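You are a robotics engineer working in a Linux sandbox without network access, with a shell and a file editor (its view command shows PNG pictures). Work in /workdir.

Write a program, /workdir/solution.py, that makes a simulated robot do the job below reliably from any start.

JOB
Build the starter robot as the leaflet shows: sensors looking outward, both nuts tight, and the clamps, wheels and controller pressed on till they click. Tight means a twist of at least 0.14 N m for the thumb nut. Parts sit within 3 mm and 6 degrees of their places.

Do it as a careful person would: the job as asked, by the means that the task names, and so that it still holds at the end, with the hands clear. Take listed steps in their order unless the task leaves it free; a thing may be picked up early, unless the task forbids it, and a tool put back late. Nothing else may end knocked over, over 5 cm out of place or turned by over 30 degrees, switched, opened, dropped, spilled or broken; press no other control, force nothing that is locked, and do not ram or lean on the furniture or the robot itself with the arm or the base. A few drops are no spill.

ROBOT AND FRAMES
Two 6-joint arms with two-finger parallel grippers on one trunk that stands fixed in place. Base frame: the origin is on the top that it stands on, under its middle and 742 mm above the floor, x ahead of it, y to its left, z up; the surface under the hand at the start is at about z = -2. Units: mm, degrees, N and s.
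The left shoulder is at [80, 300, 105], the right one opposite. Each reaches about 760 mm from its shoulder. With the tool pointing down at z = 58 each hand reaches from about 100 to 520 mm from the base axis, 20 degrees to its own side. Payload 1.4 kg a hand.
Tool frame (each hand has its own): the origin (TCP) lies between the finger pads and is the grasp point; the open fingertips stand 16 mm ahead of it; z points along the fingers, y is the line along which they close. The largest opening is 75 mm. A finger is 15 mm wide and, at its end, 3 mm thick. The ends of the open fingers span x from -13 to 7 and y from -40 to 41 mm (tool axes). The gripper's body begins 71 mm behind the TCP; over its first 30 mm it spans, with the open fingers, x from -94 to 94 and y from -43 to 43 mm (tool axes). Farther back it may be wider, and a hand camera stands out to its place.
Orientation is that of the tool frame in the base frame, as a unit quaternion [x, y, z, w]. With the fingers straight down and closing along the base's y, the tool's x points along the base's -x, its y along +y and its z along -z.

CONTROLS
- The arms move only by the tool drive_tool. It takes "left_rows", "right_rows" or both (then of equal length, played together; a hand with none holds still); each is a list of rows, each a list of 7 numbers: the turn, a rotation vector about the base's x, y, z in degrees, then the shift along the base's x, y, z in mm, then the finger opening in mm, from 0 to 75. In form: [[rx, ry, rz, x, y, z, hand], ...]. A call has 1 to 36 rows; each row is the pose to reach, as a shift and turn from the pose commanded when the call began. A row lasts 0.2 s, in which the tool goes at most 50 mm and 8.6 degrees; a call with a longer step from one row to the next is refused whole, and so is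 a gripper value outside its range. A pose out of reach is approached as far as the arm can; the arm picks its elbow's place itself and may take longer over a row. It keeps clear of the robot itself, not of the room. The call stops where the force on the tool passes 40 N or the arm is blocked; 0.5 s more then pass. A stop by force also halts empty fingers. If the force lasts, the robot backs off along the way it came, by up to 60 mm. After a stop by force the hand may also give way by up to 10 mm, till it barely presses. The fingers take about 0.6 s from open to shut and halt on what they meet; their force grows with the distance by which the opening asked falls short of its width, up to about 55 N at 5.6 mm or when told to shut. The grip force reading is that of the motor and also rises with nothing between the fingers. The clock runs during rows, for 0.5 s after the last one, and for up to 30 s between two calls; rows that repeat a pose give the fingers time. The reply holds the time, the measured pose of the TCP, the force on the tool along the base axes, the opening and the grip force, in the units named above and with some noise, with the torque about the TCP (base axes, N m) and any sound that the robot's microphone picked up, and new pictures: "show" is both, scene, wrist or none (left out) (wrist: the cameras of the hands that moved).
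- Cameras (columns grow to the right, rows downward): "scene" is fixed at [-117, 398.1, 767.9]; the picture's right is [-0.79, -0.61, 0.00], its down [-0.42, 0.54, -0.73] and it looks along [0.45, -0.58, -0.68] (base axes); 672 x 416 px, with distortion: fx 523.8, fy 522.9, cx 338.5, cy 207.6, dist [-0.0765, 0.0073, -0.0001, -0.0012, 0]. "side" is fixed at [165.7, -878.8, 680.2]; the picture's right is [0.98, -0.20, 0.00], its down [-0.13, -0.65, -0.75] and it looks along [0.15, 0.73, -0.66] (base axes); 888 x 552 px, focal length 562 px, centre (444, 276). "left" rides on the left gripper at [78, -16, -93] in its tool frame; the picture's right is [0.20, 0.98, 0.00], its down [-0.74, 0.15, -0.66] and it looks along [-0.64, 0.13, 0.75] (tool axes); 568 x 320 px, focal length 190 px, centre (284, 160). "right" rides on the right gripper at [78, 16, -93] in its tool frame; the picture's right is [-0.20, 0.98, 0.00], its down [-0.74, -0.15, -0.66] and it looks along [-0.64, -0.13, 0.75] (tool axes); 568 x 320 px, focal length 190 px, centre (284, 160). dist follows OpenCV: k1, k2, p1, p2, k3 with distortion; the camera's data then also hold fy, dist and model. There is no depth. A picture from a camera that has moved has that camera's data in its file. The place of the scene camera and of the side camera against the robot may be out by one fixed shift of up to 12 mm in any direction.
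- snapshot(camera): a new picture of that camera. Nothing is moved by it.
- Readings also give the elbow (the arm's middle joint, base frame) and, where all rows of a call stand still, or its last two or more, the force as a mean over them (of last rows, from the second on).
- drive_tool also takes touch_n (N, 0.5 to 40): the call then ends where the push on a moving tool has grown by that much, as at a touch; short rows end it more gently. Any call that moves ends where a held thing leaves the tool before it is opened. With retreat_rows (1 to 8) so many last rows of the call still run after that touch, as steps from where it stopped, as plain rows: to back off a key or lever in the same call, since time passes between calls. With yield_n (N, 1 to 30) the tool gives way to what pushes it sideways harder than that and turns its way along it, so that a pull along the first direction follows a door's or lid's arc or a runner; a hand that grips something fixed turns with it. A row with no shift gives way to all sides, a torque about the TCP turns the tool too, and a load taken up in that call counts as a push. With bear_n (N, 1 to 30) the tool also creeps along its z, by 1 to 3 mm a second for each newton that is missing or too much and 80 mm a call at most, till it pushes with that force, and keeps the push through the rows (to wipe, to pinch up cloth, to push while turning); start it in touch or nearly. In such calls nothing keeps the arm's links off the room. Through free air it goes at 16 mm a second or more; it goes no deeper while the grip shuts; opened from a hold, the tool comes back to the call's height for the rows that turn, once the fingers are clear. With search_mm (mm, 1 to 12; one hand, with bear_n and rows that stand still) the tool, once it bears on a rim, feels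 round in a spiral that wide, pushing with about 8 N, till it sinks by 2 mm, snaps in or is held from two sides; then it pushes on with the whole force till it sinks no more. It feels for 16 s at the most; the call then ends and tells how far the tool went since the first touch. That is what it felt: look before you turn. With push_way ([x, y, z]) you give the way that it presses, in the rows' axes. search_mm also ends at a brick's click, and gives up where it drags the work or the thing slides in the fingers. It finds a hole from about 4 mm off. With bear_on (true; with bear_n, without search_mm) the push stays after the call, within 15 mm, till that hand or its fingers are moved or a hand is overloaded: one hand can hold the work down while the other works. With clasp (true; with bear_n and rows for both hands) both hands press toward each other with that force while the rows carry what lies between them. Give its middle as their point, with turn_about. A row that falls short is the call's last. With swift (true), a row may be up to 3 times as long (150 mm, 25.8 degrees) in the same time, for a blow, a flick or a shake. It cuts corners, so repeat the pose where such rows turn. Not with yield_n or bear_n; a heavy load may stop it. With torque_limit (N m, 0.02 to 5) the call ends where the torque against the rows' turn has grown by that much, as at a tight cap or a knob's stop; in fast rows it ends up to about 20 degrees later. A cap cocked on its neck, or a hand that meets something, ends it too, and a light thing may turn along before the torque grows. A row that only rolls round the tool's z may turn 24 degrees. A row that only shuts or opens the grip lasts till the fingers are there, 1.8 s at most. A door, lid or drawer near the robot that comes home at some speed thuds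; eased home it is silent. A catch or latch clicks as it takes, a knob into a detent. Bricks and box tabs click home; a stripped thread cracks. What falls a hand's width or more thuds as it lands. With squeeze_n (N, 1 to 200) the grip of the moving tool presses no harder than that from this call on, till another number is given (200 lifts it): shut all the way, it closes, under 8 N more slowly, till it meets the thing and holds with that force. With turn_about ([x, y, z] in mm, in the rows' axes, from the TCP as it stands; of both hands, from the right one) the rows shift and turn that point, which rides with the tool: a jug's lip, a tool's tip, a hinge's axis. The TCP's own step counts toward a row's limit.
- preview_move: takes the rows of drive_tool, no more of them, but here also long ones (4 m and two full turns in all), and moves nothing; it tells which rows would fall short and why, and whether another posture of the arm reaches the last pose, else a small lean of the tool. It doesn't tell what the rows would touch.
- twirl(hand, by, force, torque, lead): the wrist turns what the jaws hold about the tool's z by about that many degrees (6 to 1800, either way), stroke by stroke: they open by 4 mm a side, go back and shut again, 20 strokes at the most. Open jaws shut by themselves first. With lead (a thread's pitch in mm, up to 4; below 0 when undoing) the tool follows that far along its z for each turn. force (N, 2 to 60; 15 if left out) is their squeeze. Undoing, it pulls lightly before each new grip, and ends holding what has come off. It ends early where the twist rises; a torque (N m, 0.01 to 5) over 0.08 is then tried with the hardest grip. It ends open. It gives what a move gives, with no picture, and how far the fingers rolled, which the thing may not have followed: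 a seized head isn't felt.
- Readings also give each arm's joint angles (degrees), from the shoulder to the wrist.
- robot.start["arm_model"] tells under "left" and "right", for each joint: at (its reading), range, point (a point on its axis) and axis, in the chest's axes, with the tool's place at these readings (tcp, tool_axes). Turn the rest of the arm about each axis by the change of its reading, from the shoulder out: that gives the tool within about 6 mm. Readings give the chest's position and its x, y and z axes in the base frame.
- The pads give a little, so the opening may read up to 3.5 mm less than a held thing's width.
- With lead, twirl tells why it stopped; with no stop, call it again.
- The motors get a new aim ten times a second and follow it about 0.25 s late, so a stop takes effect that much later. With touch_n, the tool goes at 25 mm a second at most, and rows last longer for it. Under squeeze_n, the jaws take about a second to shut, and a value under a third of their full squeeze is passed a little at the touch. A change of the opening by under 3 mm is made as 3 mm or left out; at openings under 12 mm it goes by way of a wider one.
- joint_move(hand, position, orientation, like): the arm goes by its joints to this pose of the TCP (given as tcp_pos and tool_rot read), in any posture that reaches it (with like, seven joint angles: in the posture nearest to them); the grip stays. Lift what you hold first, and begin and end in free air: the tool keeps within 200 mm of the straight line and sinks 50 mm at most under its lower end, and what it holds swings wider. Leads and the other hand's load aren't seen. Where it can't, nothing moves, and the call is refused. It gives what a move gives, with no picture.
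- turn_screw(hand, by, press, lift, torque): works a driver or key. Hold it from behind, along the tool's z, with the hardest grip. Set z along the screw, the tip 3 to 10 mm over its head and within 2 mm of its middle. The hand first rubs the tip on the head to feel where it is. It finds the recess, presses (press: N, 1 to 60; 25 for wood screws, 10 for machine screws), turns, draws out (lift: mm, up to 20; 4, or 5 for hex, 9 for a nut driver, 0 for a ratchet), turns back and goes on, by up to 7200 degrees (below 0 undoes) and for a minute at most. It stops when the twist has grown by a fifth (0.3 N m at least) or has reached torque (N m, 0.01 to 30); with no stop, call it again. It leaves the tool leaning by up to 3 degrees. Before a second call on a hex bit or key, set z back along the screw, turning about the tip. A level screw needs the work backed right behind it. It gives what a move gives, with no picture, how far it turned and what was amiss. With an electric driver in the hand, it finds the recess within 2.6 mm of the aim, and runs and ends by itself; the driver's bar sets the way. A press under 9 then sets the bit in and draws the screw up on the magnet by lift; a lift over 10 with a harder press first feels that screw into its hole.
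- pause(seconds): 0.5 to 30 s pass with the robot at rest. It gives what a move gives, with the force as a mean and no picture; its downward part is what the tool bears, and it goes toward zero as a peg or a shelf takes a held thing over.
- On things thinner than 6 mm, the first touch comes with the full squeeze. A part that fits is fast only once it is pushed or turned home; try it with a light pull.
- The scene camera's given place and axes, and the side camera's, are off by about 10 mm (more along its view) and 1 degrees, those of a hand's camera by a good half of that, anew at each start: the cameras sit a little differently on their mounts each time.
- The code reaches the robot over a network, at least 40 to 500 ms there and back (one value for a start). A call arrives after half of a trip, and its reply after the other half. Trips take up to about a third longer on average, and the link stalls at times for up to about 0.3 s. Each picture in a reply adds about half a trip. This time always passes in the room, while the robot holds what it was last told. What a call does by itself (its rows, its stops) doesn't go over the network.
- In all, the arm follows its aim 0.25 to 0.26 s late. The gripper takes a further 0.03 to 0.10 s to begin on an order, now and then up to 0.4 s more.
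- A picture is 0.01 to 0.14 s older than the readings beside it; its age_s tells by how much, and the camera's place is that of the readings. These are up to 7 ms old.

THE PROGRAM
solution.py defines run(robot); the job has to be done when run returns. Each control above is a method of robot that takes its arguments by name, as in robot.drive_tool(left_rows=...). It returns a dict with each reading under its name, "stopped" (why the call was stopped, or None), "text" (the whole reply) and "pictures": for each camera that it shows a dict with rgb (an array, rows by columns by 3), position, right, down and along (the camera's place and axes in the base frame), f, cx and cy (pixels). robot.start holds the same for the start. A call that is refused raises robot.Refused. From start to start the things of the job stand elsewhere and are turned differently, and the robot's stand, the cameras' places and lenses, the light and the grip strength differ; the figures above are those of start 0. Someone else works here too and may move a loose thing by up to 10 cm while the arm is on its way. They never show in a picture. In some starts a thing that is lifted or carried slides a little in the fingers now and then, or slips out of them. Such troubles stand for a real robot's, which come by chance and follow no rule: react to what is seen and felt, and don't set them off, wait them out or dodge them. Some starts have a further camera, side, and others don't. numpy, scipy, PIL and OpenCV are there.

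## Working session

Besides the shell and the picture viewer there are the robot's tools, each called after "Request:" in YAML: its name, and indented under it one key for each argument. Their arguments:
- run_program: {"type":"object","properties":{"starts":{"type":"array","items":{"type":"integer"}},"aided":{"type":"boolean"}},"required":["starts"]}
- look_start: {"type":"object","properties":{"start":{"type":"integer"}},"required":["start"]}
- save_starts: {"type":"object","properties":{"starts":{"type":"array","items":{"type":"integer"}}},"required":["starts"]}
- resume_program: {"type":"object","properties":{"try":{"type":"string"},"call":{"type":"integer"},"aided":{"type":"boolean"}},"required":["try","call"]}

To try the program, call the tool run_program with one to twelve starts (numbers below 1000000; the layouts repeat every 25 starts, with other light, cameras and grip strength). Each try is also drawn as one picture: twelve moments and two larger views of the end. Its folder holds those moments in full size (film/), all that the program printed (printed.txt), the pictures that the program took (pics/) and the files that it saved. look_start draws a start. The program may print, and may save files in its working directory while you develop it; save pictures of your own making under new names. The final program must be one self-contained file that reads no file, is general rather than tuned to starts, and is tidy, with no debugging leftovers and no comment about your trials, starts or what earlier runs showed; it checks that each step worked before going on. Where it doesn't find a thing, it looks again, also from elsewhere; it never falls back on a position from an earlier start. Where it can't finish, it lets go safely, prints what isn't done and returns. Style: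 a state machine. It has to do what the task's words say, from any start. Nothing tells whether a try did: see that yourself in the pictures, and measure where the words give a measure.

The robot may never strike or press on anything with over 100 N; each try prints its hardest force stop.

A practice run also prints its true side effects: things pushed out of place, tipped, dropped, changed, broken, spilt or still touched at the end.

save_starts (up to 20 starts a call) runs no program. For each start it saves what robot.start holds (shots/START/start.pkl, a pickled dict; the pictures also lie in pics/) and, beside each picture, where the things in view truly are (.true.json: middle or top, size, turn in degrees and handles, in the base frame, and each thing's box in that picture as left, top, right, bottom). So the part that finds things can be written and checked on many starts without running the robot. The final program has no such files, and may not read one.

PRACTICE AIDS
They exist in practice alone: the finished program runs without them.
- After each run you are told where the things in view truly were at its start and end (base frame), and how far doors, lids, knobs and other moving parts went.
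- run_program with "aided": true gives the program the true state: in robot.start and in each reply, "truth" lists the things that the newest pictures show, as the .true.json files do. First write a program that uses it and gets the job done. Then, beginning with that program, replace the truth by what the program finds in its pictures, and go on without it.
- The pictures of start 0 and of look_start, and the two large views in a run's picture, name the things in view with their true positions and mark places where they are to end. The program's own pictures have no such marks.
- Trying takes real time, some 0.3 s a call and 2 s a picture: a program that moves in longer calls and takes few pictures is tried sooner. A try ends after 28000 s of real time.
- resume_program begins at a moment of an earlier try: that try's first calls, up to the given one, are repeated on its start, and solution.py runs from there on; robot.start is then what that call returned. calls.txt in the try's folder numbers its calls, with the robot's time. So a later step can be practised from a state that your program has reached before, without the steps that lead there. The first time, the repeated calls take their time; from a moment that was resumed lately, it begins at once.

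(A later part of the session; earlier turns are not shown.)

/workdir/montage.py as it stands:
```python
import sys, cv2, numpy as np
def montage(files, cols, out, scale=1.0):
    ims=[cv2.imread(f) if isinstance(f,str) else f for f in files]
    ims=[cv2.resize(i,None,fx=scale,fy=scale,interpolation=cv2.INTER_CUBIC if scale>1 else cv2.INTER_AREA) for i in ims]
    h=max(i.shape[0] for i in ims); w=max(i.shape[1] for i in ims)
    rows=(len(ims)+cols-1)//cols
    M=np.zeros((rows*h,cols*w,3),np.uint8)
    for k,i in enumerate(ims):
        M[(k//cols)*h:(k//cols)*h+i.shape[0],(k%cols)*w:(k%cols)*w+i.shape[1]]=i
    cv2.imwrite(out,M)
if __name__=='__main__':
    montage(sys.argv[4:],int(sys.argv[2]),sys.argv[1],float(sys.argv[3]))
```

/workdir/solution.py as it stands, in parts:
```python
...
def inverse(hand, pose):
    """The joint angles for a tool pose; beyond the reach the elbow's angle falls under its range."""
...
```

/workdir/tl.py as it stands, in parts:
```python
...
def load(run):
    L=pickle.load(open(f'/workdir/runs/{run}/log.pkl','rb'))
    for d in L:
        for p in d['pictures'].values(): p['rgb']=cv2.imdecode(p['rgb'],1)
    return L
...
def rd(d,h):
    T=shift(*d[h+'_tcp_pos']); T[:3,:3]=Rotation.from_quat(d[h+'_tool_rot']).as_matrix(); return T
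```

```bash
cd /workdir && cat src/h_room.py src/i_eyes.py dev/rec.py tl.py
```

```text
# ------------------------------------------------------------------ the room that the arms have

HAND_HULL = Solid([box((-92, 13), (-50, 50), (-110, -55), DARK), box((-88, -55), (-45, 45), (-60, -45), DARK),
                   box((55, 97), (-36, 36), (-130, -82), DARK), rod(-44, 0, 36, (-250, -110), DARK, 8)])
HAND_POINTS = HAND_HULL.skeleton(12)
FIXTURES = Solid([rod(0, 0, 62, (0, 120), DARK), rod(-15, 0, 40, (120, 700), DARK),
                  *[rod(*BASE[hand][:2], 55, (0, 170), DARK) for hand in HANDS],
                  *[box((20, 100), (BASE[hand][1] - 102, BASE[hand][1] + 102), (0, 10), DARK) for hand in HANDS]])
AMPLE = 15.0


def link_points(hand, joints):
    """Points along the middle of an arm, from its shoulder to its camera."""
    frames = joint_frames(hand, joints)
    marks = [frame[:3, 3] for frame in frames[1:5]] + list(carry(frames[-1], [(-50, 0, -70), (0, 0, -25), (55, 0, -95)]))
    return np.vstack([np.linspace(a, b, int(length(b - a) / 35) + 2) for a, b in zip(marks, marks[1:])])


@functools.lru_cache(maxsize=None)
def finger_shape(gap):
    solid = fingers(gap)
    return solid, solid.skeleton(3)


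def gap_between(one, other, pose):
    """The distance between two (solid, points) pairs, the other at pose in the frame of the one."""
    if length(carry(pose, other[0].middle) - one[0].middle) > one[0].radius + other[0].radius + 2 * AMPLE:
        return 2 * AMPLE
    return min(one[0].distance(carry(pose, other[1]), 2 * AMPLE), other[0].distance(carry(inv(pose), one[1]), 2 * AMPLE))


def postures_between(hand, start, goal, pace):
    """Postures evenly spaced in the joints, so that the tool goes about pace mm from one to the next."""
    poses = [forward(hand, joints) for joints in np.linspace(start, goal, 7)]
    steps = np.array([to_step(inv(a) @ b) for a, b in zip(poses, poses[1:])])
    count = int(6 * max(length(steps[:, 3:]).max(), 5.8 * length(steps[:, :3]).max()) / pace) + 1
    return list(np.linspace(start, goal, count + 1)[1:])


class Room:
    """The arms and the things, and the free ways among them."""

    def __init__(self, robot):
        self.robot, self.world, self.things = robot, World(), []
        self.arms = [Arm(hand, self.world, self.call) for hand in HANDS]
        self.take_in(robot.start)

    def take_in(self, reply):
        for arm in self.arms:
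            arm.read(reply)
        return reply

    def call(self, control, **arguments):
        try:
            return self.take_in(getattr(self.robot, control)(**arguments))
        except self.robot.Refused as refusal:
            raise Trouble(f"{control} was refused: {refusal}")

    def other(self, arm):
        return self.arms[arm is self.arms[0]]

    def holder(self, thing):
        return next((arm for arm in self.arms if arm.held is thing), None)

    def pose(self, thing):
        arm = self.holder(thing)
        return (arm.tool if arm else self.world.pose(thing.place)) @ thing.offset

    def add(self, kind, rest, pose, spread):
        thing = Thing(kind, self.world.new_place(), rest)
        self.world.put(thing.place, pose @ inv(rest), spread)
        self.things.append(thing)
        return thing

    def obstacles(self, *ignored):
        return [(thing.kind, self.pose(thing)) for thing in self.things if thing not in ignored and not self.holder(thing)]

    def clearance(self, arm, tool, gap, obstacles, load=None):
        """How many mm the arm has to spare with its tool at this pose; the fingers need none, the rest some."""
        table, back, hand, tips = self.world.table, inv(tool), (HAND_HULL, HAND_POINTS), finger_shape(round(gap))
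        hull = carry(tool, HAND_POINTS)
        spare = [AMPLE, carry(tool, tips[0].corners)[:, 2].min() - table, hull[:, 2].min() - table - 3,
                 FIXTURES.distance(np.vstack([hull, carry(tool, tips[0].corners)]), 2 * AMPLE) - 6]
        if load:
            spare.append(carry(tool @ load.offset, load.kind.solid.corners)[:, 2].min() - table)
        for kind, pose in obstacles:
            shape, tall = (kind.solid, kind.skeleton), kind.name == "leaflet"
            spare += [gap_between(tips, shape, back @ pose) - 8 * tall, gap_between(hand, shape, back @ pose) - 3 - 8 * tall]
            if tall:
                spare.append(kind.solid.distance(carry(inv(pose), link_points(arm.hand, inverse(arm.hand, tool))[:-8]), 80) - 50)
            if load:
                spare.append(gap_between((load.kind.solid, load.kind.skeleton), shape, inv(load.offset) @ back @ pose))
        return min(spare)

    def arms_apart(self, arm, joints):
        other = self.other(arm)
        return length(link_points(arm.hand, joints)[:, None] - link_points(other.hand, other.joints)).min() - 110

    def raised(self, arm, joints, height, reach=None):
        """The posture with the tool lifted to this height, and drawn in to this reach with the fingers down."""
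        if reach:
            drawn_in = inverse(arm.hand, shift(*BASE[arm.hand][:2] + (reach, 0), height) @ DOWN)
            return np.r_[joints[0], drawn_in[1:5], np.clip(joints[5], -60, 60)]
        pose = forward(arm.hand, joints)
        return np.clip(inverse(arm.hand, shift(z=max(height - pose[2, 3], 0)) @ pose), LOWEST + 4, HIGHEST - 4)

    def route(self, arm, goal, gap):
        """Postures that lead to the posture goal through free air."""
        start, obstacles = arm.joints, self.obstacles()

        def spare(joints):
            return self.clearance(arm, self.world.tool(arm.hand, joints), gap, obstacles, arm.held)

        needed = min(10, spare(start) - 1, spare(goal) - 1)
        detours = [[]] + [[self.raised(arm, start, height), *between_, self.raised(arm, goal, height)]
                          for height in (105, 135, 170)
                          for between_ in ([], [self.raised(arm, joints, height, 240) for joints in (start, goal)])]
        for detour in detours:
            marks = [start, *detour, goal]
            if all(spare(joints) >= needed for a, b in zip(marks, marks[1:]) for joints in postures_between(arm.hand, a, b, 16)):
                return [joints for a, b in zip(marks, marks[1:]) for joints in postures_between(arm.hand, a, b, 44) + [b]]
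        raise Trouble(f"the {arm.hand} arm has no free way")

    def travel(self, arm, goal, opening=None, **options):
        """Takes the arm to the posture goal; the other arm first gets out of its way."""
        postures = self.route(arm, goal, max(arm.gap, opening or 0))
        if min(self.arms_apart(arm, joints) for joints in postures) < 70:
            self.park(self.other(arm))
        return self.follow(arm, postures, opening, **options)

    def follow(self, arm, postures, opening=None, **options):
        reply = arm.play(postures, opening, **options)
        if reply["stopped"] or np.abs(arm.joints - postures[-1]).max() > 6:
            raise Trouble(f"the {arm.hand} arm did not arrive")
        return reply

    def park(self, arm):
        outward = np.array([20.0 if arm.hand == "left" else -20.0, 0, 0, 0, 0, 0])
        self.follow(arm, self.route(arm, self.raised(arm, outward, 130, 240), arm.gap))


# ------------------------------------------------------------------ keeping track of things with the hand cameras

SEEN = 0.3
FIRM_HOLD = np.array([0.7, 1.2, 0.8, 0.8, 0.2, 0.4])
SLID_HOLD = np.array([2.0, 10.0, 2.0, 4.0, 0.4, 4.0])


class Watcher(Room):
    def find_mount(self, arm, pictures):
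        """Finds how the camera sits on the hand from the fingers in (picture, gap, up) triples."""
        usual = pose = inv(MOUNTS[arm.hand])
        firmness = 1 / np.array([0.4, 0.4, 0.4, 3, 3, 7]) ** 2
        for reach, blur in ((24, 10), (20, 8), (14, 5), (10, 3), (6, 2), (4, 1), (3, 0.6)):
            matches = [Match(picture, [(fingers(gap), pose), (housing(arm.hand, gap), pose)], 0, up, reach)
                       for picture, gap, up in pictures]
            for _ in range(4):
                back = restep(inv(pose))
                weight, pull = (np.mean(terms, 0) for terms in zip(*[match.pull(pose, blur) for match in matches]))
                pose = pose @ to_pose(np.linalg.solve(weight + (back.T * firmness) @ back,
                                                      pull + back.T @ (firmness * to_step(usual @ inv(pose)))))
        arm.mount = inv(pose)

    def in_view(self, arm, picture, farthest):
        """The things that the picture should show, the largest first."""
        sizes = {}
        for thing in self.things:
            middle = carry(inv(arm.camera) @ self.pose(thing), thing.kind.solid.middle)
            size = thing.kind.solid.radius / max(middle[2], 1) * picture.f
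            if middle[2] > 30 and length(middle) < farthest + thing.kind.solid.radius and picture.holds(picture.project(middle), -size / 2):
                sizes[thing] = size
        return sorted(sizes, key=sizes.get, reverse=True)

    def scene(self, arm, things):
        view, hand = inv(arm.camera), inv(arm.mount)
        return ([(thing.kind.solid, view @ self.pose(thing)) for thing in things] +
                [(fingers(arm.gap), hand), (housing(arm.hand, arm.gap), hand)])

    def track(self, arm, picture, things, thing):
        """Fits a thing on the table near where it is expected and learns from it; gives its support."""
        scene, index = self.scene(arm, things), things.index(thing)
        slopes = self.world.slopes(arm.hand, arm.joints, thing.place, self.pose(thing))
        doubt = slopes @ self.world.cov @ slopes.T
        seen = sight(picture, scene, index, arm.camera[2, :3], 2 * doubt)
        if seen.support > SEEN and seen.count > 15:
            self.world.learn(slopes, seen.weight, seen.pull + seen.weight @ to_step(inv(scene[index][1]) @ seen.pose))
        return seen.support

    def track_held(self, arm, picture, things):
        """Fits the thing in the fingers, which may have slid; gives its support."""
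        thing = arm.held
        thing.offset = arm.first_hold
        scene, about_pads = self.scene(arm, things), restep(shift(z=-PAD) @ thing.offset)
        firm, slid = (sight(picture, scene, things.index(thing), arm.camera[2, :3], about_pads * spread ** 2 @ about_pads.T)
                      for spread in (FIRM_HOLD, SLID_HOLD))
        if slid.support > max(SEEN, 1.2 * firm.support):
            arm.first_hold, firm = arm.mount @ slid.pose, slid
        thing.offset = arm.mount @ firm.pose
        return firm.support

    def look(self, arm, reply, *wanted):
        """Takes in the picture of a reply; gives the support of each thing that it tried."""
        picture = Picture(reply["pictures"][arm.hand])
        things = self.in_view(arm, picture, 300)
        loose = [thing for thing in things if not thing.seat and not self.holder(thing) and thing not in wanted]
        supports = {thing: self.track(arm, picture, things, thing) for thing in [*wanted, *loose[:3]] if thing in things}
        if arm.held in things:
            supports[arm.held] = self.track_held(arm, picture, things)
        return collections.defaultdict(float, supports)




import pickle, time, traceback
class Rec:
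    def __init__(s, robot):
        s.r=robot; s.start=robot.start; s.Refused=robot.Refused; s.log=[]; s.keep('start',{},robot.start)
    def keep(s,name,args,r):
        d={k:v for k,v in r.items() if k!='pictures'}
        d['pictures']={c:{k:v for k,v in p.items() if k!='rgb'} for c,p in r.get('pictures',{}).items()}
        s.log.append((name,args,d))
    def __getattr__(s,name):
        def f(**a):
            try: r=getattr(s.r,name)(**a)
            except s.Refused as e:
                s.log.append((name,a,{'refused':str(e)})); raise
            s.keep(name,a,r); return r
        return f
def run(robot):
    global REC
    REC=Rec(robot)
    try: main(REC)
    except Exception: print(traceback.format_exc())
    finally: pickle.dump(REC.log,open('log.pkl','wb'))
import sys,glob,pickle,os
for f in sorted(glob.glob('/workdir/src/*.py')): exec(compile(open(f).read(),f,'exec'))
from montage import montage
np.set_printoptions(precision=2,suppress=True,linewidth=200)
def load(run):
    L=pickle.load(open(f'/workdir/runs/{run}/log.pkl','rb'))
    for d in L:
        for p in d['pictures'].values(): p['rgb']=cv2.imdecode(p['rgb'],1)
    return L
def campose(p):
    T=np.eye(4);T[:3,0]=p['right'];T[:3,1]=p['down'];T[:3,2]=p['along'];T[:3,3]=p['position']
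    u,_,v=np.linalg.svd(T[:3,:3]);T[:3,:3]=u@v
    return T
def proj(p,X):
    c=carry(inv(campose(p)),X);return c[...,:2]/c[...,2:]*p['f']+[p['cx'],p['cy']]
def crop(im,c,r,s,g=1.0):
    M=np.array([[s,0,(r-c[0])*s],[0,s,(r-c[1])*s]],float)
    o=cv2.warpAffine(im,M,(int(2*r*s),int(2*r*s)),flags=cv2.INTER_CUBIC)
    return (255*(o[...,::-1]/255.)**g).astype(np.uint8)
def rd(d,h):
    T=shift(*d[h+'_tcp_pos']); T[:3,:3]=Rotation.from_quat(d[h+'_tool_rot']).as_matrix(); return T
```

```bash
cd /workdir && cat t_ekf.py; cat montage.py; ls runs runs/013_start8 shots/8 shots/8/pics pics | head -120
```

```text
from tl import *
import fing,time
from fing import rq,fit_mount,overlay
KIND={'robot chassis':(CHASSIS,0),'motor clamp':(CLAMP,180),'wall sensor':(SENSOR,0),'drive wheel':(WHEEL,197),'spacer':(SPACER,0),'thumb nut':(NUT,0),'yellow battery':(BATTERY,0),'deck board':(DECK,0)}
ARM_SPREAD[SEATING[3:]]=1.5; ARM_SPREAD[SEATING[:3]]=.3; ARM_SPREAD[LEAN]=1
def go(run,L,fs):
    for d in L:
        for p in d['pictures'].values(): p['f']=190.1*fs
    M={}
    for h in HANDS:
        ds=[d for d in L if h in d['pictures'] and d.get(h+'_finger_gap',0)>20]; M[h]=fit_mount(h,ds[::len(ds)//5+1])
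    W=World(); things=[]; nll=dict(left=0,right=0)
    for t in L[0]['truth']:
        if t['name'] not in KIND: continue
        S,y=KIND[t['name']]; pl=W.new_place(); T=shift(*t['centre'][:2])@turn(z=t['yaw']+y)@shift(*-S.middle[:2]); W.put(pl,T,(.6,.6,1)); things.append((t['name'],S,pl,T,[]))
    last={}
    for d in L:
        for h,p in d['pictures'].items():
            if h not in HANDS or h+'_tcp_pos' not in d: continue
            q=rq(d,h); W.travel(h,np.abs(q-last.get(h,q)).max()); last[h]=q; pic=Picture(p); gap=d[h+'_finger_gap']
            own=[(fingers(gap),inv(M[h])),(housing(h,gap),inv(M[h]))]
            C=W.tool(h,q)@M[h]; V=[]
            for th in things:
                c=carry(inv(C)@W.pose(th[2]),th[1].middle)
                if c[2]>30 and length(c)<330 and pic.holds(pic.project(c)): V.append((-th[1].radius/length(c),th))
            V=[v[1] for v in sorted(V,key=lambda v:v[0])]
            for i,(n,S,pl,T0,rec) in enumerate(V[:5]):
                C=W.tool(h,q)@M[h]; scene=[(v[1],inv(C)@W.pose(v[2])) for v in V]+own
                J=W.slopes(h,q,pl,W.pose(pl)); D=J@W.cov@J.T
                s=sight(pic,scene,i,C[2,:3],D*2)
                if s.support>.33 and s.count>20:
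                    g=s.pull+s.weight@to_step(inv(scene[i][1])@s.pose); R=np.linalg.inv(s.weight+np.eye(6)*1e-3); z=R@g
                    rec.append(np.r_[s.support,z@np.linalg.solve(R+D,z),z[3:]@unit(S.middle-inv(s.pose)[:3,3])]); nll[h]+=min(rec[-1][1],25)
                    W.learn(J,s.weight,g)
    print(run,fs,'table',W.table.round(2),L[0]['truth'][0]['foot_top_z'],{h:round(v) for h,v in nll.items()},'map err',np.mean([length((W.pose(t[2])-t[3])[:2,3]) for t in things]).round(2),'sup',np.mean([r[0] for t in things for r in t[4]]).round(3))
    for h in HANDS: print('  ',h,*[W.state[FIRST[h]+k] for k in (OFFSETS,SAG[1:5],LEAN,SEATING)])
    return things
for run in sys.argv[1:]:
    L=load(run)
    for fs in (.98,.99,1,1.01,1.02): T=go(run,L,fs)
import sys, cv2, numpy as np
def montage(files, cols, out, scale=1.0):
    ims=[cv2.imread(f) if isinstance(f,str) else f for f in files]
    ims=[cv2.resize(i,None,fx=scale,fy=scale,interpolation=cv2.INTER_CUBIC if scale>1 else cv2.INTER_AREA) for i in ims]
    h=max(i.shape[0] for i in ims); w=max(i.shape[1] for i in ims)
    rows=(len(ims)+cols-1)//cols
    M=np.zeros((rows*h,cols*w,3),np.uint8)
    for k,i in enumerate(ims):
        M[(k//cols)*h:(k//cols)*h+i.shape[0],(k%cols)*w:(k%cols)*w+i.shape[1]]=i
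    cv2.imwrite(out,M)
if __name__=='__main__':
    montage(sys.argv[4:],int(sys.argv[2]),sys.argv[1],float(sys.argv[3]))
pics:

runs:
002_start1
004_start0
008_start0
008_start12
008_start8
009_start0
010_start8
011_start8
012_start8
013_start8

runs/013_start8:
calls.txt
film
film.png
log.pkl
pics
printed.txt
solution.py

shots/8:
pics
start.pkl

shots/8/pics:
000_left.json
000_left.png
000_left.true.json
000_right.json
000_right.png
000_right.true.json
000_scene.json
000_scene.png
000_scene.true.json
000_side.json
000_side.png
000_side.true.json
```

Request:
look_start:
  start: 8

```text
clock: 0.0
left_tcp_pos: [396.8, 296.4, 112.3]
left_tool_rot: [0.001, 1.0, -0.002, -0.012]
left_force: [-0.4, 0.5, -0.3]
left_torque: [0.02, -0.02, -0.04]
left_finger_gap: 75.0
left_gripper_force: 0.1
left_joint angles: [0.4, 25.8, 0.0, 76.0, 79.6, 89.7, 0.3]
left_elbow: [194.8, 299.0, 343.0]
right_tcp_pos: [397.4, -296.9, 119.2]
right_tool_rot: [0.001, 1.0, 0.002, -0.015]
right_force: [-0.9, 0.1, 0.2]
right_torque: [-0.01, -0.02, -0.02]
right_finger_gap: 75.0
right_gripper_force: 0.1
right_joint angles: [0.3, 26.3, 0.0, 73.8, 81.6, 89.8, 0.4]
right_elbow: [197.0, -298.9, 341.9]
chest position: [0.0, -0.1, 104.8]
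chest axes: [[1.0, 0.0, 0.0], [0.0, 1.0, 0.0], [0.0, 0.0, 1.0]]
pictures: runs/014_start8/pics/000_scene.png, runs/014_start8/pics/000_right.png, runs/014_start8/pics/000_left.png, runs/014_start8/pics/000_side.png
```

```bash
cd /workdir && python3 -c "
import json
for t in json.load(open('shots/8/pics/000_scene.true.json'))[:40] if isinstance(json.load(open('shots/8/pics/000_scene.true.json')),list) else json.load(open('shots/8/pics/000_scene.true.json')).items(): print(t)
" | cut -c1-420 | head -30; python3 -c "
import pickle
L=pickle.load(open('runs/013_start8/log.pkl','rb'))
print(len(L)); print(L[5][2]['text']); print(L[5][2].keys()); print(L[0][2].keys())"
```

```text
('time_s', 0.0)
('things', [{'name': 'robot chassis', 'centre': [294.0, 136.0, 20.0], 'size': [92.0, 119.0, 49.0], 'yaw': -70.0, 'tilt': 0, 'foot_top_z': [-5.0, 44.0], 'box': [318, 208, 380, 264]}, {'name': 'square motor', 'centre': [323.0, 251.0, 3.0], 'size': [16.0, 16.0, 51.0], 'yaw': 122.0, 'tilt': 90, 'foot_top_z': [-5.0, 11.0], 'box': [306, 206, 330, 217]}, {'name': 'square motor', 'centre': [327.0, 24.0, 3.0], 'size': [16.0, 
105
clock: 9.4
left_tcp_pos: [397.0, 296.0, 112.3]
left_tool_rot: [0.001, 1.0, -0.002, -0.012]
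left_force: [-0.1, 0.3, -0.6]
left_torque: [-0.02, 0.0, -0.02]
left_finger_gap: 75.0
left_gripper_force: 0.1
left_joint angles: [0.4, 25.8, 0.0, 76.0, 79.6, 89.6, 0.3]
left_elbow: [194.8, 299.0, 343.0]
right_tcp_pos: [329.7, -430.3, 46.0]
right_tool_rot: [0.217, 0.976, 0.0, 0.0]
right_force: [0.5, -0.1, -0.5]
right_torque: [-0.01, -0.02, 0.05]
right_finger_gap: 0.0
right_gripper_force: 10.3
right_joint angles: [-25.7, 17.9, 0.0, 102.0, 60.1, 90.0, -0.6]
right_elbow: [150.9, -344.1, 355.9]
right joints allow a turn about the tool's z of: [120.0, -120.0]
chest position: [0.0, -0.1, 104.8]
chest axes: [[1.0, 0.0, 0.0], [0.0, 1.0, 0.0], [0.0, 0.0, 1.0]]
stopped in row 2 (right hand): the force on the tool changed by as much as was asked; the commanded pose now lies on the row's line, as far along as the tool got
dict_keys(['stopped', 'text', 'clock', 'left_tcp_pos', 'left_tool_rot', 'left_force', 'left_torque', 'left_finger_gap', 'left_gripper_force', 'left_joint angles', 'left_elbow', 'right_tcp_pos', 'right_tool_rot', 'right_force', 'right_torque', 'right_finger_gap', 'right_gripper_force', 'right_joint angles', 'right_elbow', "right joints allow a turn about the tool's z of", 'chest position', 'chest axes', 'stopped in row 2 (right hand)', 'truth', 'pictures'])
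dict_keys(['stopped', 'text', 'clock', 'left_tcp_pos', 'left_tool_rot', 'left_force', 'left_torque', 'left_finger_gap', 'left_gripper_force', 'left_joint angles', 'left_elbow', 'right_tcp_pos', 'right_tool_rot', 'right_force', 'right_torque', 'right_finger_gap', 'right_gripper_force', 'right_joint angles', 'right_elbow', 'chest position', 'chest axes', 'truth', 'arm_model', 'pictures'])
```

View /workdir/runs/014_start8/pics/000_side.png

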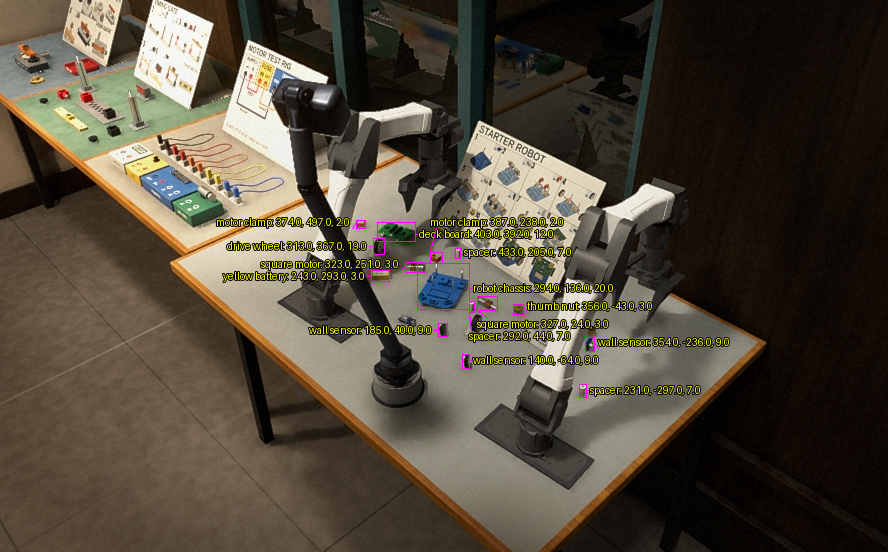

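```bash
cd /workdir && python3 -c "
import json
d=json.load(open('shots/8/pics/000_side.true.json'))
print([k for k in d])
for t in d['things']: print(t)
"; cat runs/014_start8/pics/000_side.json
```

```text
['time_s', 'things']
{'name': 'robot chassis', 'centre': [294.0, 136.0, 20.0], 'size': [92.0, 119.0, 49.0], 'yaw': -70.0, 'tilt': 0, 'foot_top_z': [-5.0, 44.0], 'box': [417, 263, 469, 309]}
{'name': 'square motor', 'centre': [323.0, 251.0, 3.0], 'size': [16.0, 16.0, 51.0], 'yaw': 122.0, 'tilt': 90, 'foot_top_z': [-5.0, 11.0], 'box': [405, 262, 425, 272]}
{'name': 'square motor', 'centre': [327.0, 24.0, 3.0], 'size': [16.0, 16.0, 51.0], 'yaw': 90.0, 'tilt': 90, 'foot_top_z': [-5.0, 11.0], 'box': [477, 296, 497, 310]}
{'name': 'spacer', 'centre': [433.0, 205.0, 7.0], 'size': [12.0, 12.0, 24.0], 'yaw': 178.0, 'tilt': 0, 'foot_top_z': [-5.0, 19.0], 'box': [455, 248, 460, 258]}
{'name': 'spacer', 'centre': [292.0, 44.0, 7.0], 'size': [12.0, 12.0, 24.0], 'yaw': -46.0, 'tilt': 0, 'foot_top_z': [-5.0, 19.0], 'box': [469, 301, 474, 312]}
{'name': 'spacer', 'centre': [112.0, 150.0, 7.0], 'size': [12.0, 12.0, 24.0], 'yaw': 34.0, 'tilt': 0, 'foot_top_z': [-5.0, 19.0]}
{'name': 'spacer', 'centre': [231.0, -297.0, 7.0], 'size': [12.0, 12.0, 24.0], 'yaw': -31.0, 'tilt': 0, 'foot_top_z': [-5.0, 19.0], 'box': [579, 384, 586, 397]}
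{'name': 'deck board', 'centre': [403.0, 392.0, 12.0], 'size': [84.0, 56.0, 10.0], 'yaw': -81.0, 'tilt': 0, 'foot_top_z': [7.0, 17.0], 'box': [377, 222, 415, 241]}
{'name': 'yellow battery', 'centre': [243.0, 293.0, 3.0], 'size': [44.0, 22.0, 15.0], 'yaw': 134.0, 'tilt': 0, 'foot_top_z': [-5.0, 10.0], 'box': [371, 270, 389, 281]}
{'name': 'wall sensor', 'centre': [140.0, -64.0, 9.0], 'size': [18.0, 14.0, 28.0], 'yaw': -148.0, 'tilt': 0, 'foot_top_z': [-5.0, 23.0], 'box': [462, 354, 469, 368]}
{'name': 'wall sensor', 'centre': [185.0, 40.0, 9.0], 'size': [18.0, 14.0, 28.0], 'yaw': -169.0, 'tilt': 0, 'foot_top_z': [-5.0, 23.0], 'box': [438, 323, 447, 336]}
{'name': 'wall sensor', 'centre': [354.0, -236.0, 9.0], 'size': [18.0, 14.0, 28.0], 'yaw': 10.0, 'tilt': 0, 'foot_top_z': [-5.0, 23.0], 'box': [585, 337, 594, 351]}
{'name': 'motor clamp', 'centre': [374.0, 497.0, 2.0], 'size': [14.0, 23.0, 19.0], 'yaw': -141.0, 'tilt': 90, 'foot_top_z': [-5.0, 9.0], 'box': [356, 220, 365, 228]}
{'name': 'drive wheel', 'centre': [313.0, 367.0, 19.0], 'size': [40.0, 40.0, 12.0], 'yaw': -89.0, 'tilt': 90, 'foot_top_z': [-1.0, 39.0], 'box': [373, 238, 384, 254]}
{'name': 'thumb nut', 'centre': [356.0, -43.0, 3.0], 'size': [22.0, 22.0, 15.0], 'yaw': 20.0, 'tilt': 0, 'foot_top_z': [-5.0, 10.0], 'box': [513, 304, 523, 314]}
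{'name': 'motor clamp', 'centre': [387.0, 238.0, 2.0], 'size': [14.0, 23.0, 19.0], 'yaw': -178.0, 'tilt': 90, 'foot_top_z': [-5.0, 9.0], 'box': [430, 252, 442, 263]}
{"position": [-754.8, -799.4, 1117.4], "right": [0.6578, -0.7532, 0.0], "down": [-0.4563, -0.3985, -0.7956], "along": [0.5992, 0.5233, -0.6059], "f": 758.3, "cx": 444.0, "cy": 276.0, "age_s": 0.095}
```

```bash
cd /workdir && cat > t_v2.py <<'E'
from tl import *
for run in ('004_start0','009_start0','002_start1'):
    try: L=load(run)
    except Exception as e: print(run,e); continue
    print(run,[(i,d.get('tag'),list(d['pictures'])) for i,d in enumerate(L) if 'leaf' in str(d.get('tag'))])
E
python3 t_v2.py; ls runs/002_start1/pics runs/004_start0/pics | head -50; ls /tmp/*.png | head -50
```

```text
004_start0 [Errno 2] No such file or directory: '/workdir/runs/004_start0/log.pkl'
009_start0 [(11, 'leaf', ['right']), (12, 'leaf', ['right']), (13, 'leaf', ['right']), (14, 'leaf', ['right']), (15, 'leaf', ['right']), (16, 'leaf', ['right']), (17, 'leaf', ['right']), (18, 'leaf', ['right']), (19, 'leaf', ['right']), (20, 'leaf', ['right'])]
002_start1 [Errno 2] No such file or directory: '/workdir/runs/002_start1/log.pkl'
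runs/002_start1/pics:
000_left.json
000_left.png
000_right.json
000_right.png
000_scene.json
000_scene.png
000_side.json
000_side.png

runs/004_start0/pics:
000_left.json
000_left.png
000_right.json
000_right.png
000_scene.json
000_scene.png
000_side.json
000_side.png
001_right.json
001_right.png
002_right.json
002_right.png
003_right.json
003_right.png
004_right.json
004_right.png
006_right.json
006_right.png
007_right.json
007_right.png
008_right.json
008_right.png
009_right.json
009_right.png
011_right.json
011_right.png
/tmp/m.png
/tmp/m1.png
/tmp/m2.png
/tmp/m3.png
```

```bash
cd /workdir && cat > t_v2.py <<'E'
from tl import *
L=load('009_start0')
montage([np.ascontiguousarray(L[i]['pictures']['right']['rgb'][...,::-1]) for i in range(11,21)],3,'/tmp/m.png',0.9)
E
python3 t_v2.py
```

```text
(no output)
```

View /tmp/m.png

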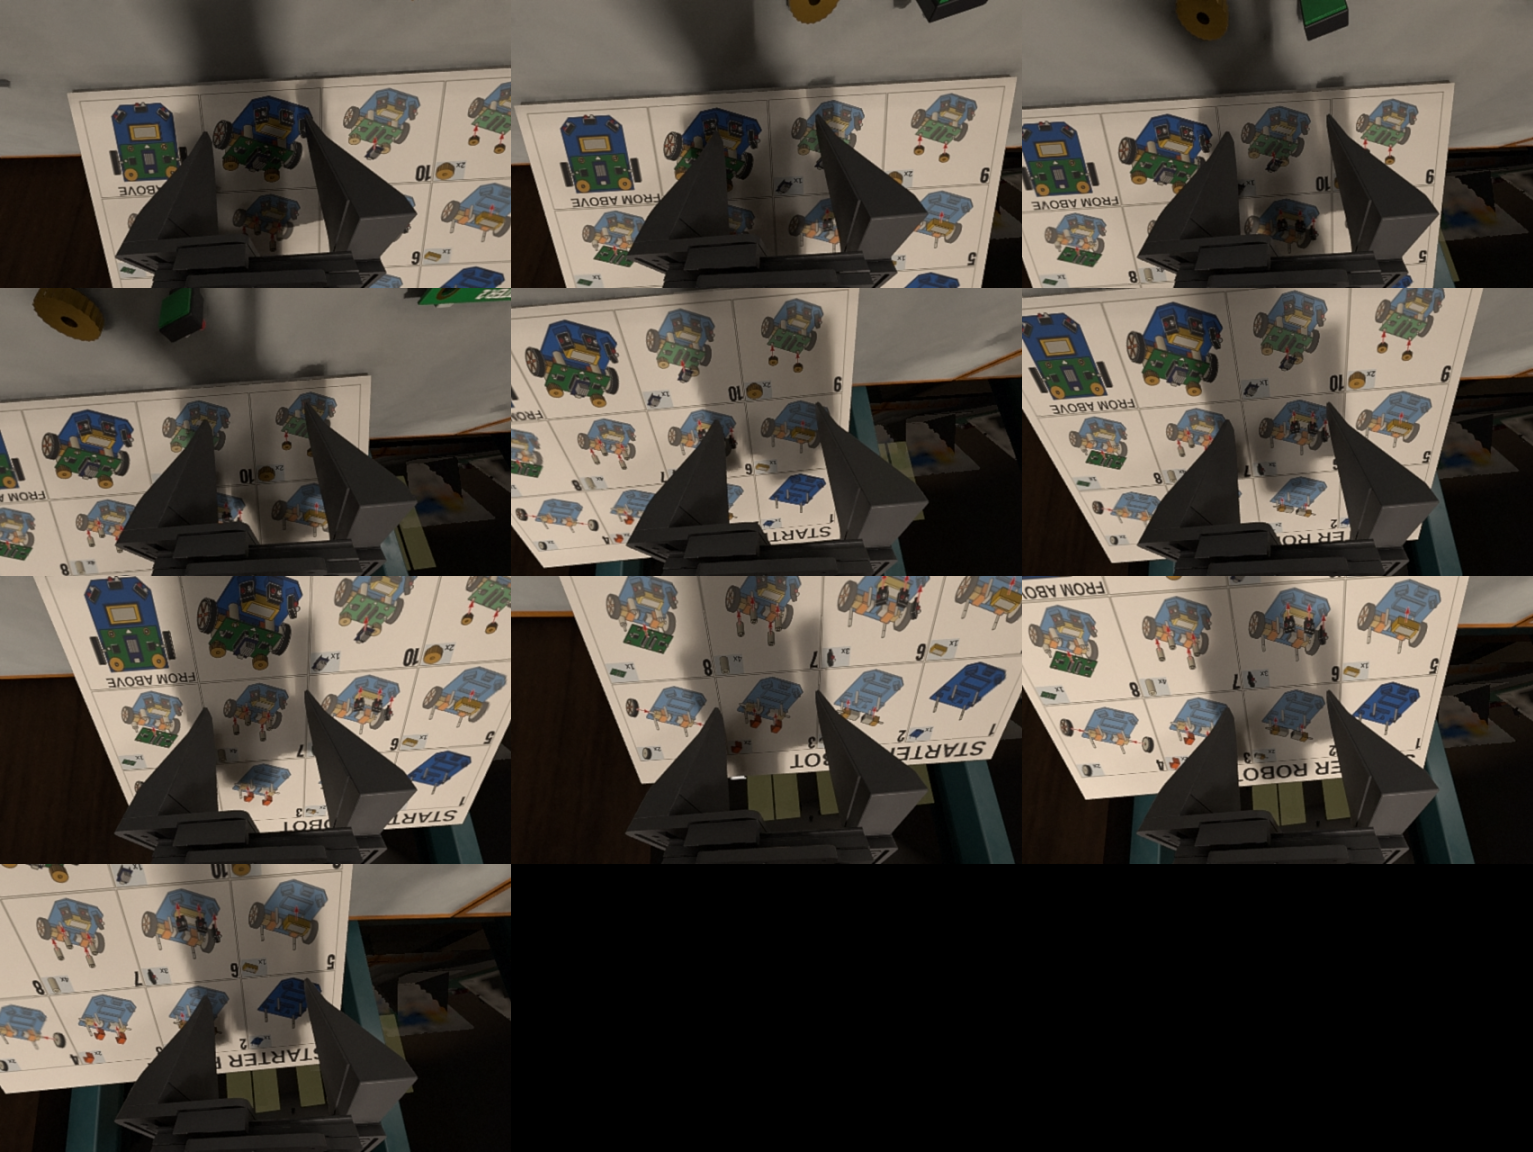

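```bash
cd /workdir && cat exp/steps.py; diff runs/010_start8/solution.py runs/011_start8/solution.py; cat > t_v2.py <<'E'
from tl import *
for run in ('010_start8',):
    L=load(run)
    print(run,len(L))
    q0=None
    for d in L[:75]:
        if 'right_tcp_pos' not in d: continue
        q=inverse('right',rd(d,'right'))
        print(d.get('tag'),d['right_tcp_pos'],q)
E
python3 t_v2.py
```

```text
def run(robot):
    g=Rig(robot); h='right'
    T0=shift(420,-300,90)@DOWN
    g.jm(h,T0); q0=inverse(h,T0)
    def go(T,tag,rest=1):
        g.path(h,T if isinstance(T,list) else [T],rest=rest,tag=tag)
    s=np.array([1,1,-1,1,1,1])
    for v in list(np.arange(0,1.5,.08))+list(np.arange(1.5,0,-.08)):
        go(forward(h,q0+v*s),f'ramp {v:.2f}')
    for k in range(8):
        go(shift(.2*k,.2*k,15)@forward(h,q0+[1,0,0,0,1,1]),'up')
        go(shift(.2*k,.2*k,0)@T0,f'down {k}')
        go([shift(.2*k,.2*k,-z)@T0 for z in (1,2,3,4)],f'more {k}')
    rng=np.random.default_rng(0)
    for k in range(10):
        T=shift(*rng.normal(size=3)*3)@T0; q=inverse(h,T)
        go([forward(h,q+s*a*(-1)**i) for i,a in enumerate(np.linspace(.9,0,12))],'dither')
    g.save()
154,155c154,155
<     T0=shift(330,-100,100)@turn(z=30)@DOWN
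<     g.jm(h,T0)
---
>     T0=shift(420,-300,90)@DOWN
>     g.jm(h,T0); q0=inverse(h,T0)
157,161c157,164
<         g.path(h,[T],rest=rest,tag=tag)
<     for ax in range(3):
<         for v in (-5,0,.5,1,1.5,2,1.5,1,.5,0,-.5,-1,-1.5,-2,-3,-4,0):
<             go(shift(*(np.eye(3)[ax]*v))@T0,f'{ax} {v}')
<     for k in range(3): g.keep(robot.pause(seconds=1.0),'pause')
---
>         g.path(h,T if isinstance(T,list) else [T],rest=rest,tag=tag)
>     s=np.array([1,1,-1,1,1,1])
>     for v in list(np.arange(0,1.5,.08))+list(np.arange(1.5,0,-.08)):
>         go(forward(h,q0+v*s),f'ramp {v:.2f}')
>     for k in range(8):
>         go(shift(.2*k,.2*k,15)@forward(h,q0+[1,0,0,0,1,1]),'up')
>         go(shift(.2*k,.2*k,0)@T0,f'down {k}')
>         go([shift(.2*k,.2*k,-z)@T0 for z in (1,2,3,4)],f'more {k}')
163,165c166,168
<     for k in range(12):
<         go(shift(*rng.normal(size=3)*8)@T0@turn(*rng.normal(size=3)*2),'rand',rest=0)
<         g.keep(robot.pause(seconds=1.0),'pause')
---
>     for k in range(10):
>         T=shift(*rng.normal(size=3)*3)@T0; q=inverse(h,T)
>         go([forward(h,q+s*a*(-1)**i) for i,a in enumerate(np.linspace(.9,0,12))],'dither')
010_start8 80
start [397.4, -296.9, 119.2] [ 0.35 26.28 73.75 81.69 -0.24  0.46]
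jm [330.4, -97.8, 98.3] [36.   24.55 80.71 74.85 -0.04  5.88]
0 -5 [324.9, -99.3, 98.3] [36.24 23.61 82.1  74.71 -0.17  6.23]
0 0 [328.9, -98.4, 101.6] [36.   23.76 81.02 74.93 -0.13  6.09]
0 0.5 [328.9, -98.4, 101.6] [36.   23.76 81.02 74.93 -0.13  6.09]
0 1 [330.2, -97.6, 101.0] [36.03 24.16 80.59 75.   -0.02  6.12]
0 1.5 [330.8, -98.9, 100.7] [35.77 24.3  80.49 75.17 -0.11  5.97]
0 2 [330.8, -98.9, 100.7] [35.77 24.3  80.49 75.17 -0.11  5.97]
0 1.5 [330.8, -98.9, 100.7] [35.77 24.3  80.49 75.17 -0.11  5.97]
0 1 [330.3, -99.0, 100.4] [35.8  24.2  80.71 75.05 -0.11  6.  ]
0 0.5 [330.4, -99.0, 100.3] [35.79 24.22 80.7  75.04 -0.11  5.99]
0 0 [330.4, -99.0, 100.3] [35.79 24.22 80.7  75.04 -0.11  5.99]
0 -0.5 [329.7, -99.4, 99.2] [35.79 24.14 81.08 74.85 -0.15  5.99]
0 -1 [329.5, -99.1, 99.1] [35.84 24.14 81.1  74.82 -0.15  6.04]
0 -1.5 [328.6, -99.0, 98.2] [35.96 24.25 81.2  74.87 -0.12  6.05]
0 -2 [328.0, -99.4, 98.1] [35.96 24.08 81.46 74.78 -0.12  6.05]
0 -3 [327.5, -99.6, 98.8] [35.98 23.95 81.49 74.88 -0.12  6.07]
0 -4 [326.4, -100.2, 98.3] [36.   23.77 81.88 74.78 -0.16  5.98]
0 0 [330.0, -99.2, 100.9] [35.82 24.   80.85 75.   -0.07  6.02]
1 -5 [329.5, -103.7, 98.6] [35.27 23.88 81.66 74.9  -0.16  5.47]
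1 0 [329.7, -100.4, 100.5] [35.7  23.78 81.26 74.81 -0.07  5.9 ]
1 0.5 [329.7, -100.4, 100.5] [35.7  23.78 81.26 74.81 -0.07  5.9 ]
1 1 [329.3, -98.9, 100.9] [35.93 23.91 80.98 74.96 -0.07  6.02]
1 1.5 [330.2, -98.7, 101.4] [35.88 24.11 80.58 75.16 -0.07  5.97]
1 2 [330.2, -98.7, 101.4] [35.88 24.11 80.58 75.16 -0.07  5.97]
1 1.5 [330.2, -98.7, 101.4] [35.88 24.11 80.58 75.16 -0.07  5.97]
1 1 [330.2, -98.7, 101.4] [35.88 24.11 80.58 75.16 -0.07  5.97]
1 0.5 [330.5, -99.2, 101.1] [35.78 24.1  80.67 75.08 -0.07  5.98]
1 0 [330.5, -99.2, 101.1] [35.78 24.1  80.67 75.08 -0.07  5.98]
1 -0.5 [330.5, -99.2, 101.1] [35.78 24.1  80.67 75.08 -0.07  5.98]
1 -1 [330.5, -99.4, 101.4] [35.75 24.07 80.64 75.14 -0.07  5.95]
1 -1.5 [329.6, -100.3, 100.5] [35.71 24.03 80.95 75.13 -0.04  6.06]
1 -2 [329.4, -100.8, 99.5] [35.65 24.03 81.19 74.99 -0.08  6.  ]
1 -3 [329.4, -101.5, 99.4] [35.55 24.04 81.22 75.06 -0.12  5.89]
1 -4 [329.0, -102.3, 99.0] [35.47 23.97 81.44 75.02 -0.16  5.81]
1 0 [328.9, -100.5, 99.9] [35.75 23.98 81.18 75.06 -0.08  5.95]
2 -5 [330.0, -99.9, 95.5] [35.73 23.94 82.16 73.75 -0.07  5.94]
2 0 [329.6, -100.0, 99.9] [35.74 23.93 81.2  74.83 -0.11  5.94]
2 0.5 [329.6, -100.0, 99.9] [35.74 23.93 81.2  74.83 -0.11  5.94]
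2 1 [329.2, -100.1, 100.2] [35.74 23.94 81.14 74.99 -0.15  5.95]
2 1.5 [330.3, -99.8, 101.4] [35.72 23.98 80.78 75.1  -0.07  5.92]
2 2 [330.0, -99.5, 102.6] [35.78 23.96 80.53 75.36 -0.07  5.99]
2 1.5 [330.0, -99.5, 102.6] [35.78 23.96 80.53 75.36 -0.07  5.99]
2 1 [330.1, -99.4, 102.6] [35.8  23.88 80.62 75.24 -0.03  6.01]
2 0.5 [329.9, -100.0, 101.1] [35.73 23.87 80.99 74.99 -0.07  5.93]
2 0 [329.8, -99.7, 101.0] [35.78 23.9  80.98 74.97 -0.07  5.98]
2 -0.5 [329.8, -99.7, 101.0] [35.78 23.9  80.98 74.97 -0.07  5.98]
2 -1 [329.9, -99.5, 100.5] [35.79 23.94 81.03 74.88 -0.07  6.  ]
2 -1.5 [329.9, -99.5, 100.5] [35.79 23.94 81.03 74.88 -0.07  6.  ]
2 -2 [329.3, -100.2, 99.1] [35.72 23.95 81.37 74.74 -0.15  5.93]
2 -3 [329.3, -100.2, 98.3] [35.72 23.96 81.54 74.56 -0.15  5.93]
2 -4 [329.1, -100.0, 98.1] [35.77 23.95 81.6  74.51 -0.15  5.97]
2 0 [329.4, -99.7, 100.3] [35.81 23.93 81.11 74.92 -0.11  5.9 ]
pause [329.4, -99.7, 100.3] [35.81 23.93 81.11 74.92 -0.11  5.9 ]
pause [329.4, -99.7, 100.3] [35.81 23.93 81.11 74.92 -0.11  5.9 ]
pause [329.4, -99.7, 100.3] [35.81 23.93 81.11 74.92 -0.11  5.9 ]
rand [330.8, -101.0, 103.2] [35.58 23.36 81.15 74.81  0.14  6.14]
pause [330.6, -100.6, 103.3] [35.61 23.34 81.15 74.79  0.03  6.06]
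rand [339.0, -93.4, 94.7] [34.79 25.02 80.62 72.67 -2.31  4.92]
pause [338.9, -93.6, 94.9] [34.8  25.12 80.45 72.89 -2.25  4.93]
rand [312.9, -102.2, 89.6] [36.43 19.69 89.3  69.92 -1.55  5.82]
pause [312.6, -102.4, 89.4] [36.42 19.72 89.33 69.97 -1.59  5.8 ]
rand [333.4, -92.4, 99.4] [37.49 24.52 80.26 74.02  2.75  8.25]
pause [333.5, -92.7, 99.2] [37.48 24.65 80.14 74.15  2.81  8.13]
rand [337.1, -99.3, 93.3] [34.59 24.43 81.84 72.61 -1.42  4.92]
pause [337.3, -100.1, 93.4] [34.52 24.4  81.86 72.66 -1.32  4.88]
rand [323.1, -101.8, 97.2] [36.51 23.02 83.18 74.33  1.02  7.45]
pause [322.7, -101.8, 96.8] [36.55 23.06 83.24 74.34  0.98  7.37]
rand [324.2, -101.4, 104.0] [37.15 21.03 84.04 73.29  3.1  10.14]
pause [323.9, -101.6, 103.9] [37.15 20.94 84.18 73.23  3.1  10.15]
rand [339.1, -94.0, 102.6] [34.9  29.38 73.15 80.22 -0.86  8.86]
pause [339.2, -94.1, 102.7] [34.92 29.43 73.06 80.3  -0.75  8.89]
rand [343.7, -89.6, 100.4] [34.78 28.59 74.41 77.42 -2.12  6.29]
pause [343.9, -89.6, 100.5] [34.77 28.64 74.33 77.47 -2.12  6.27]
rand [320.0, -96.5, 103.4] [37.85 20.89 84.36 72.95  1.35  6.62]
```

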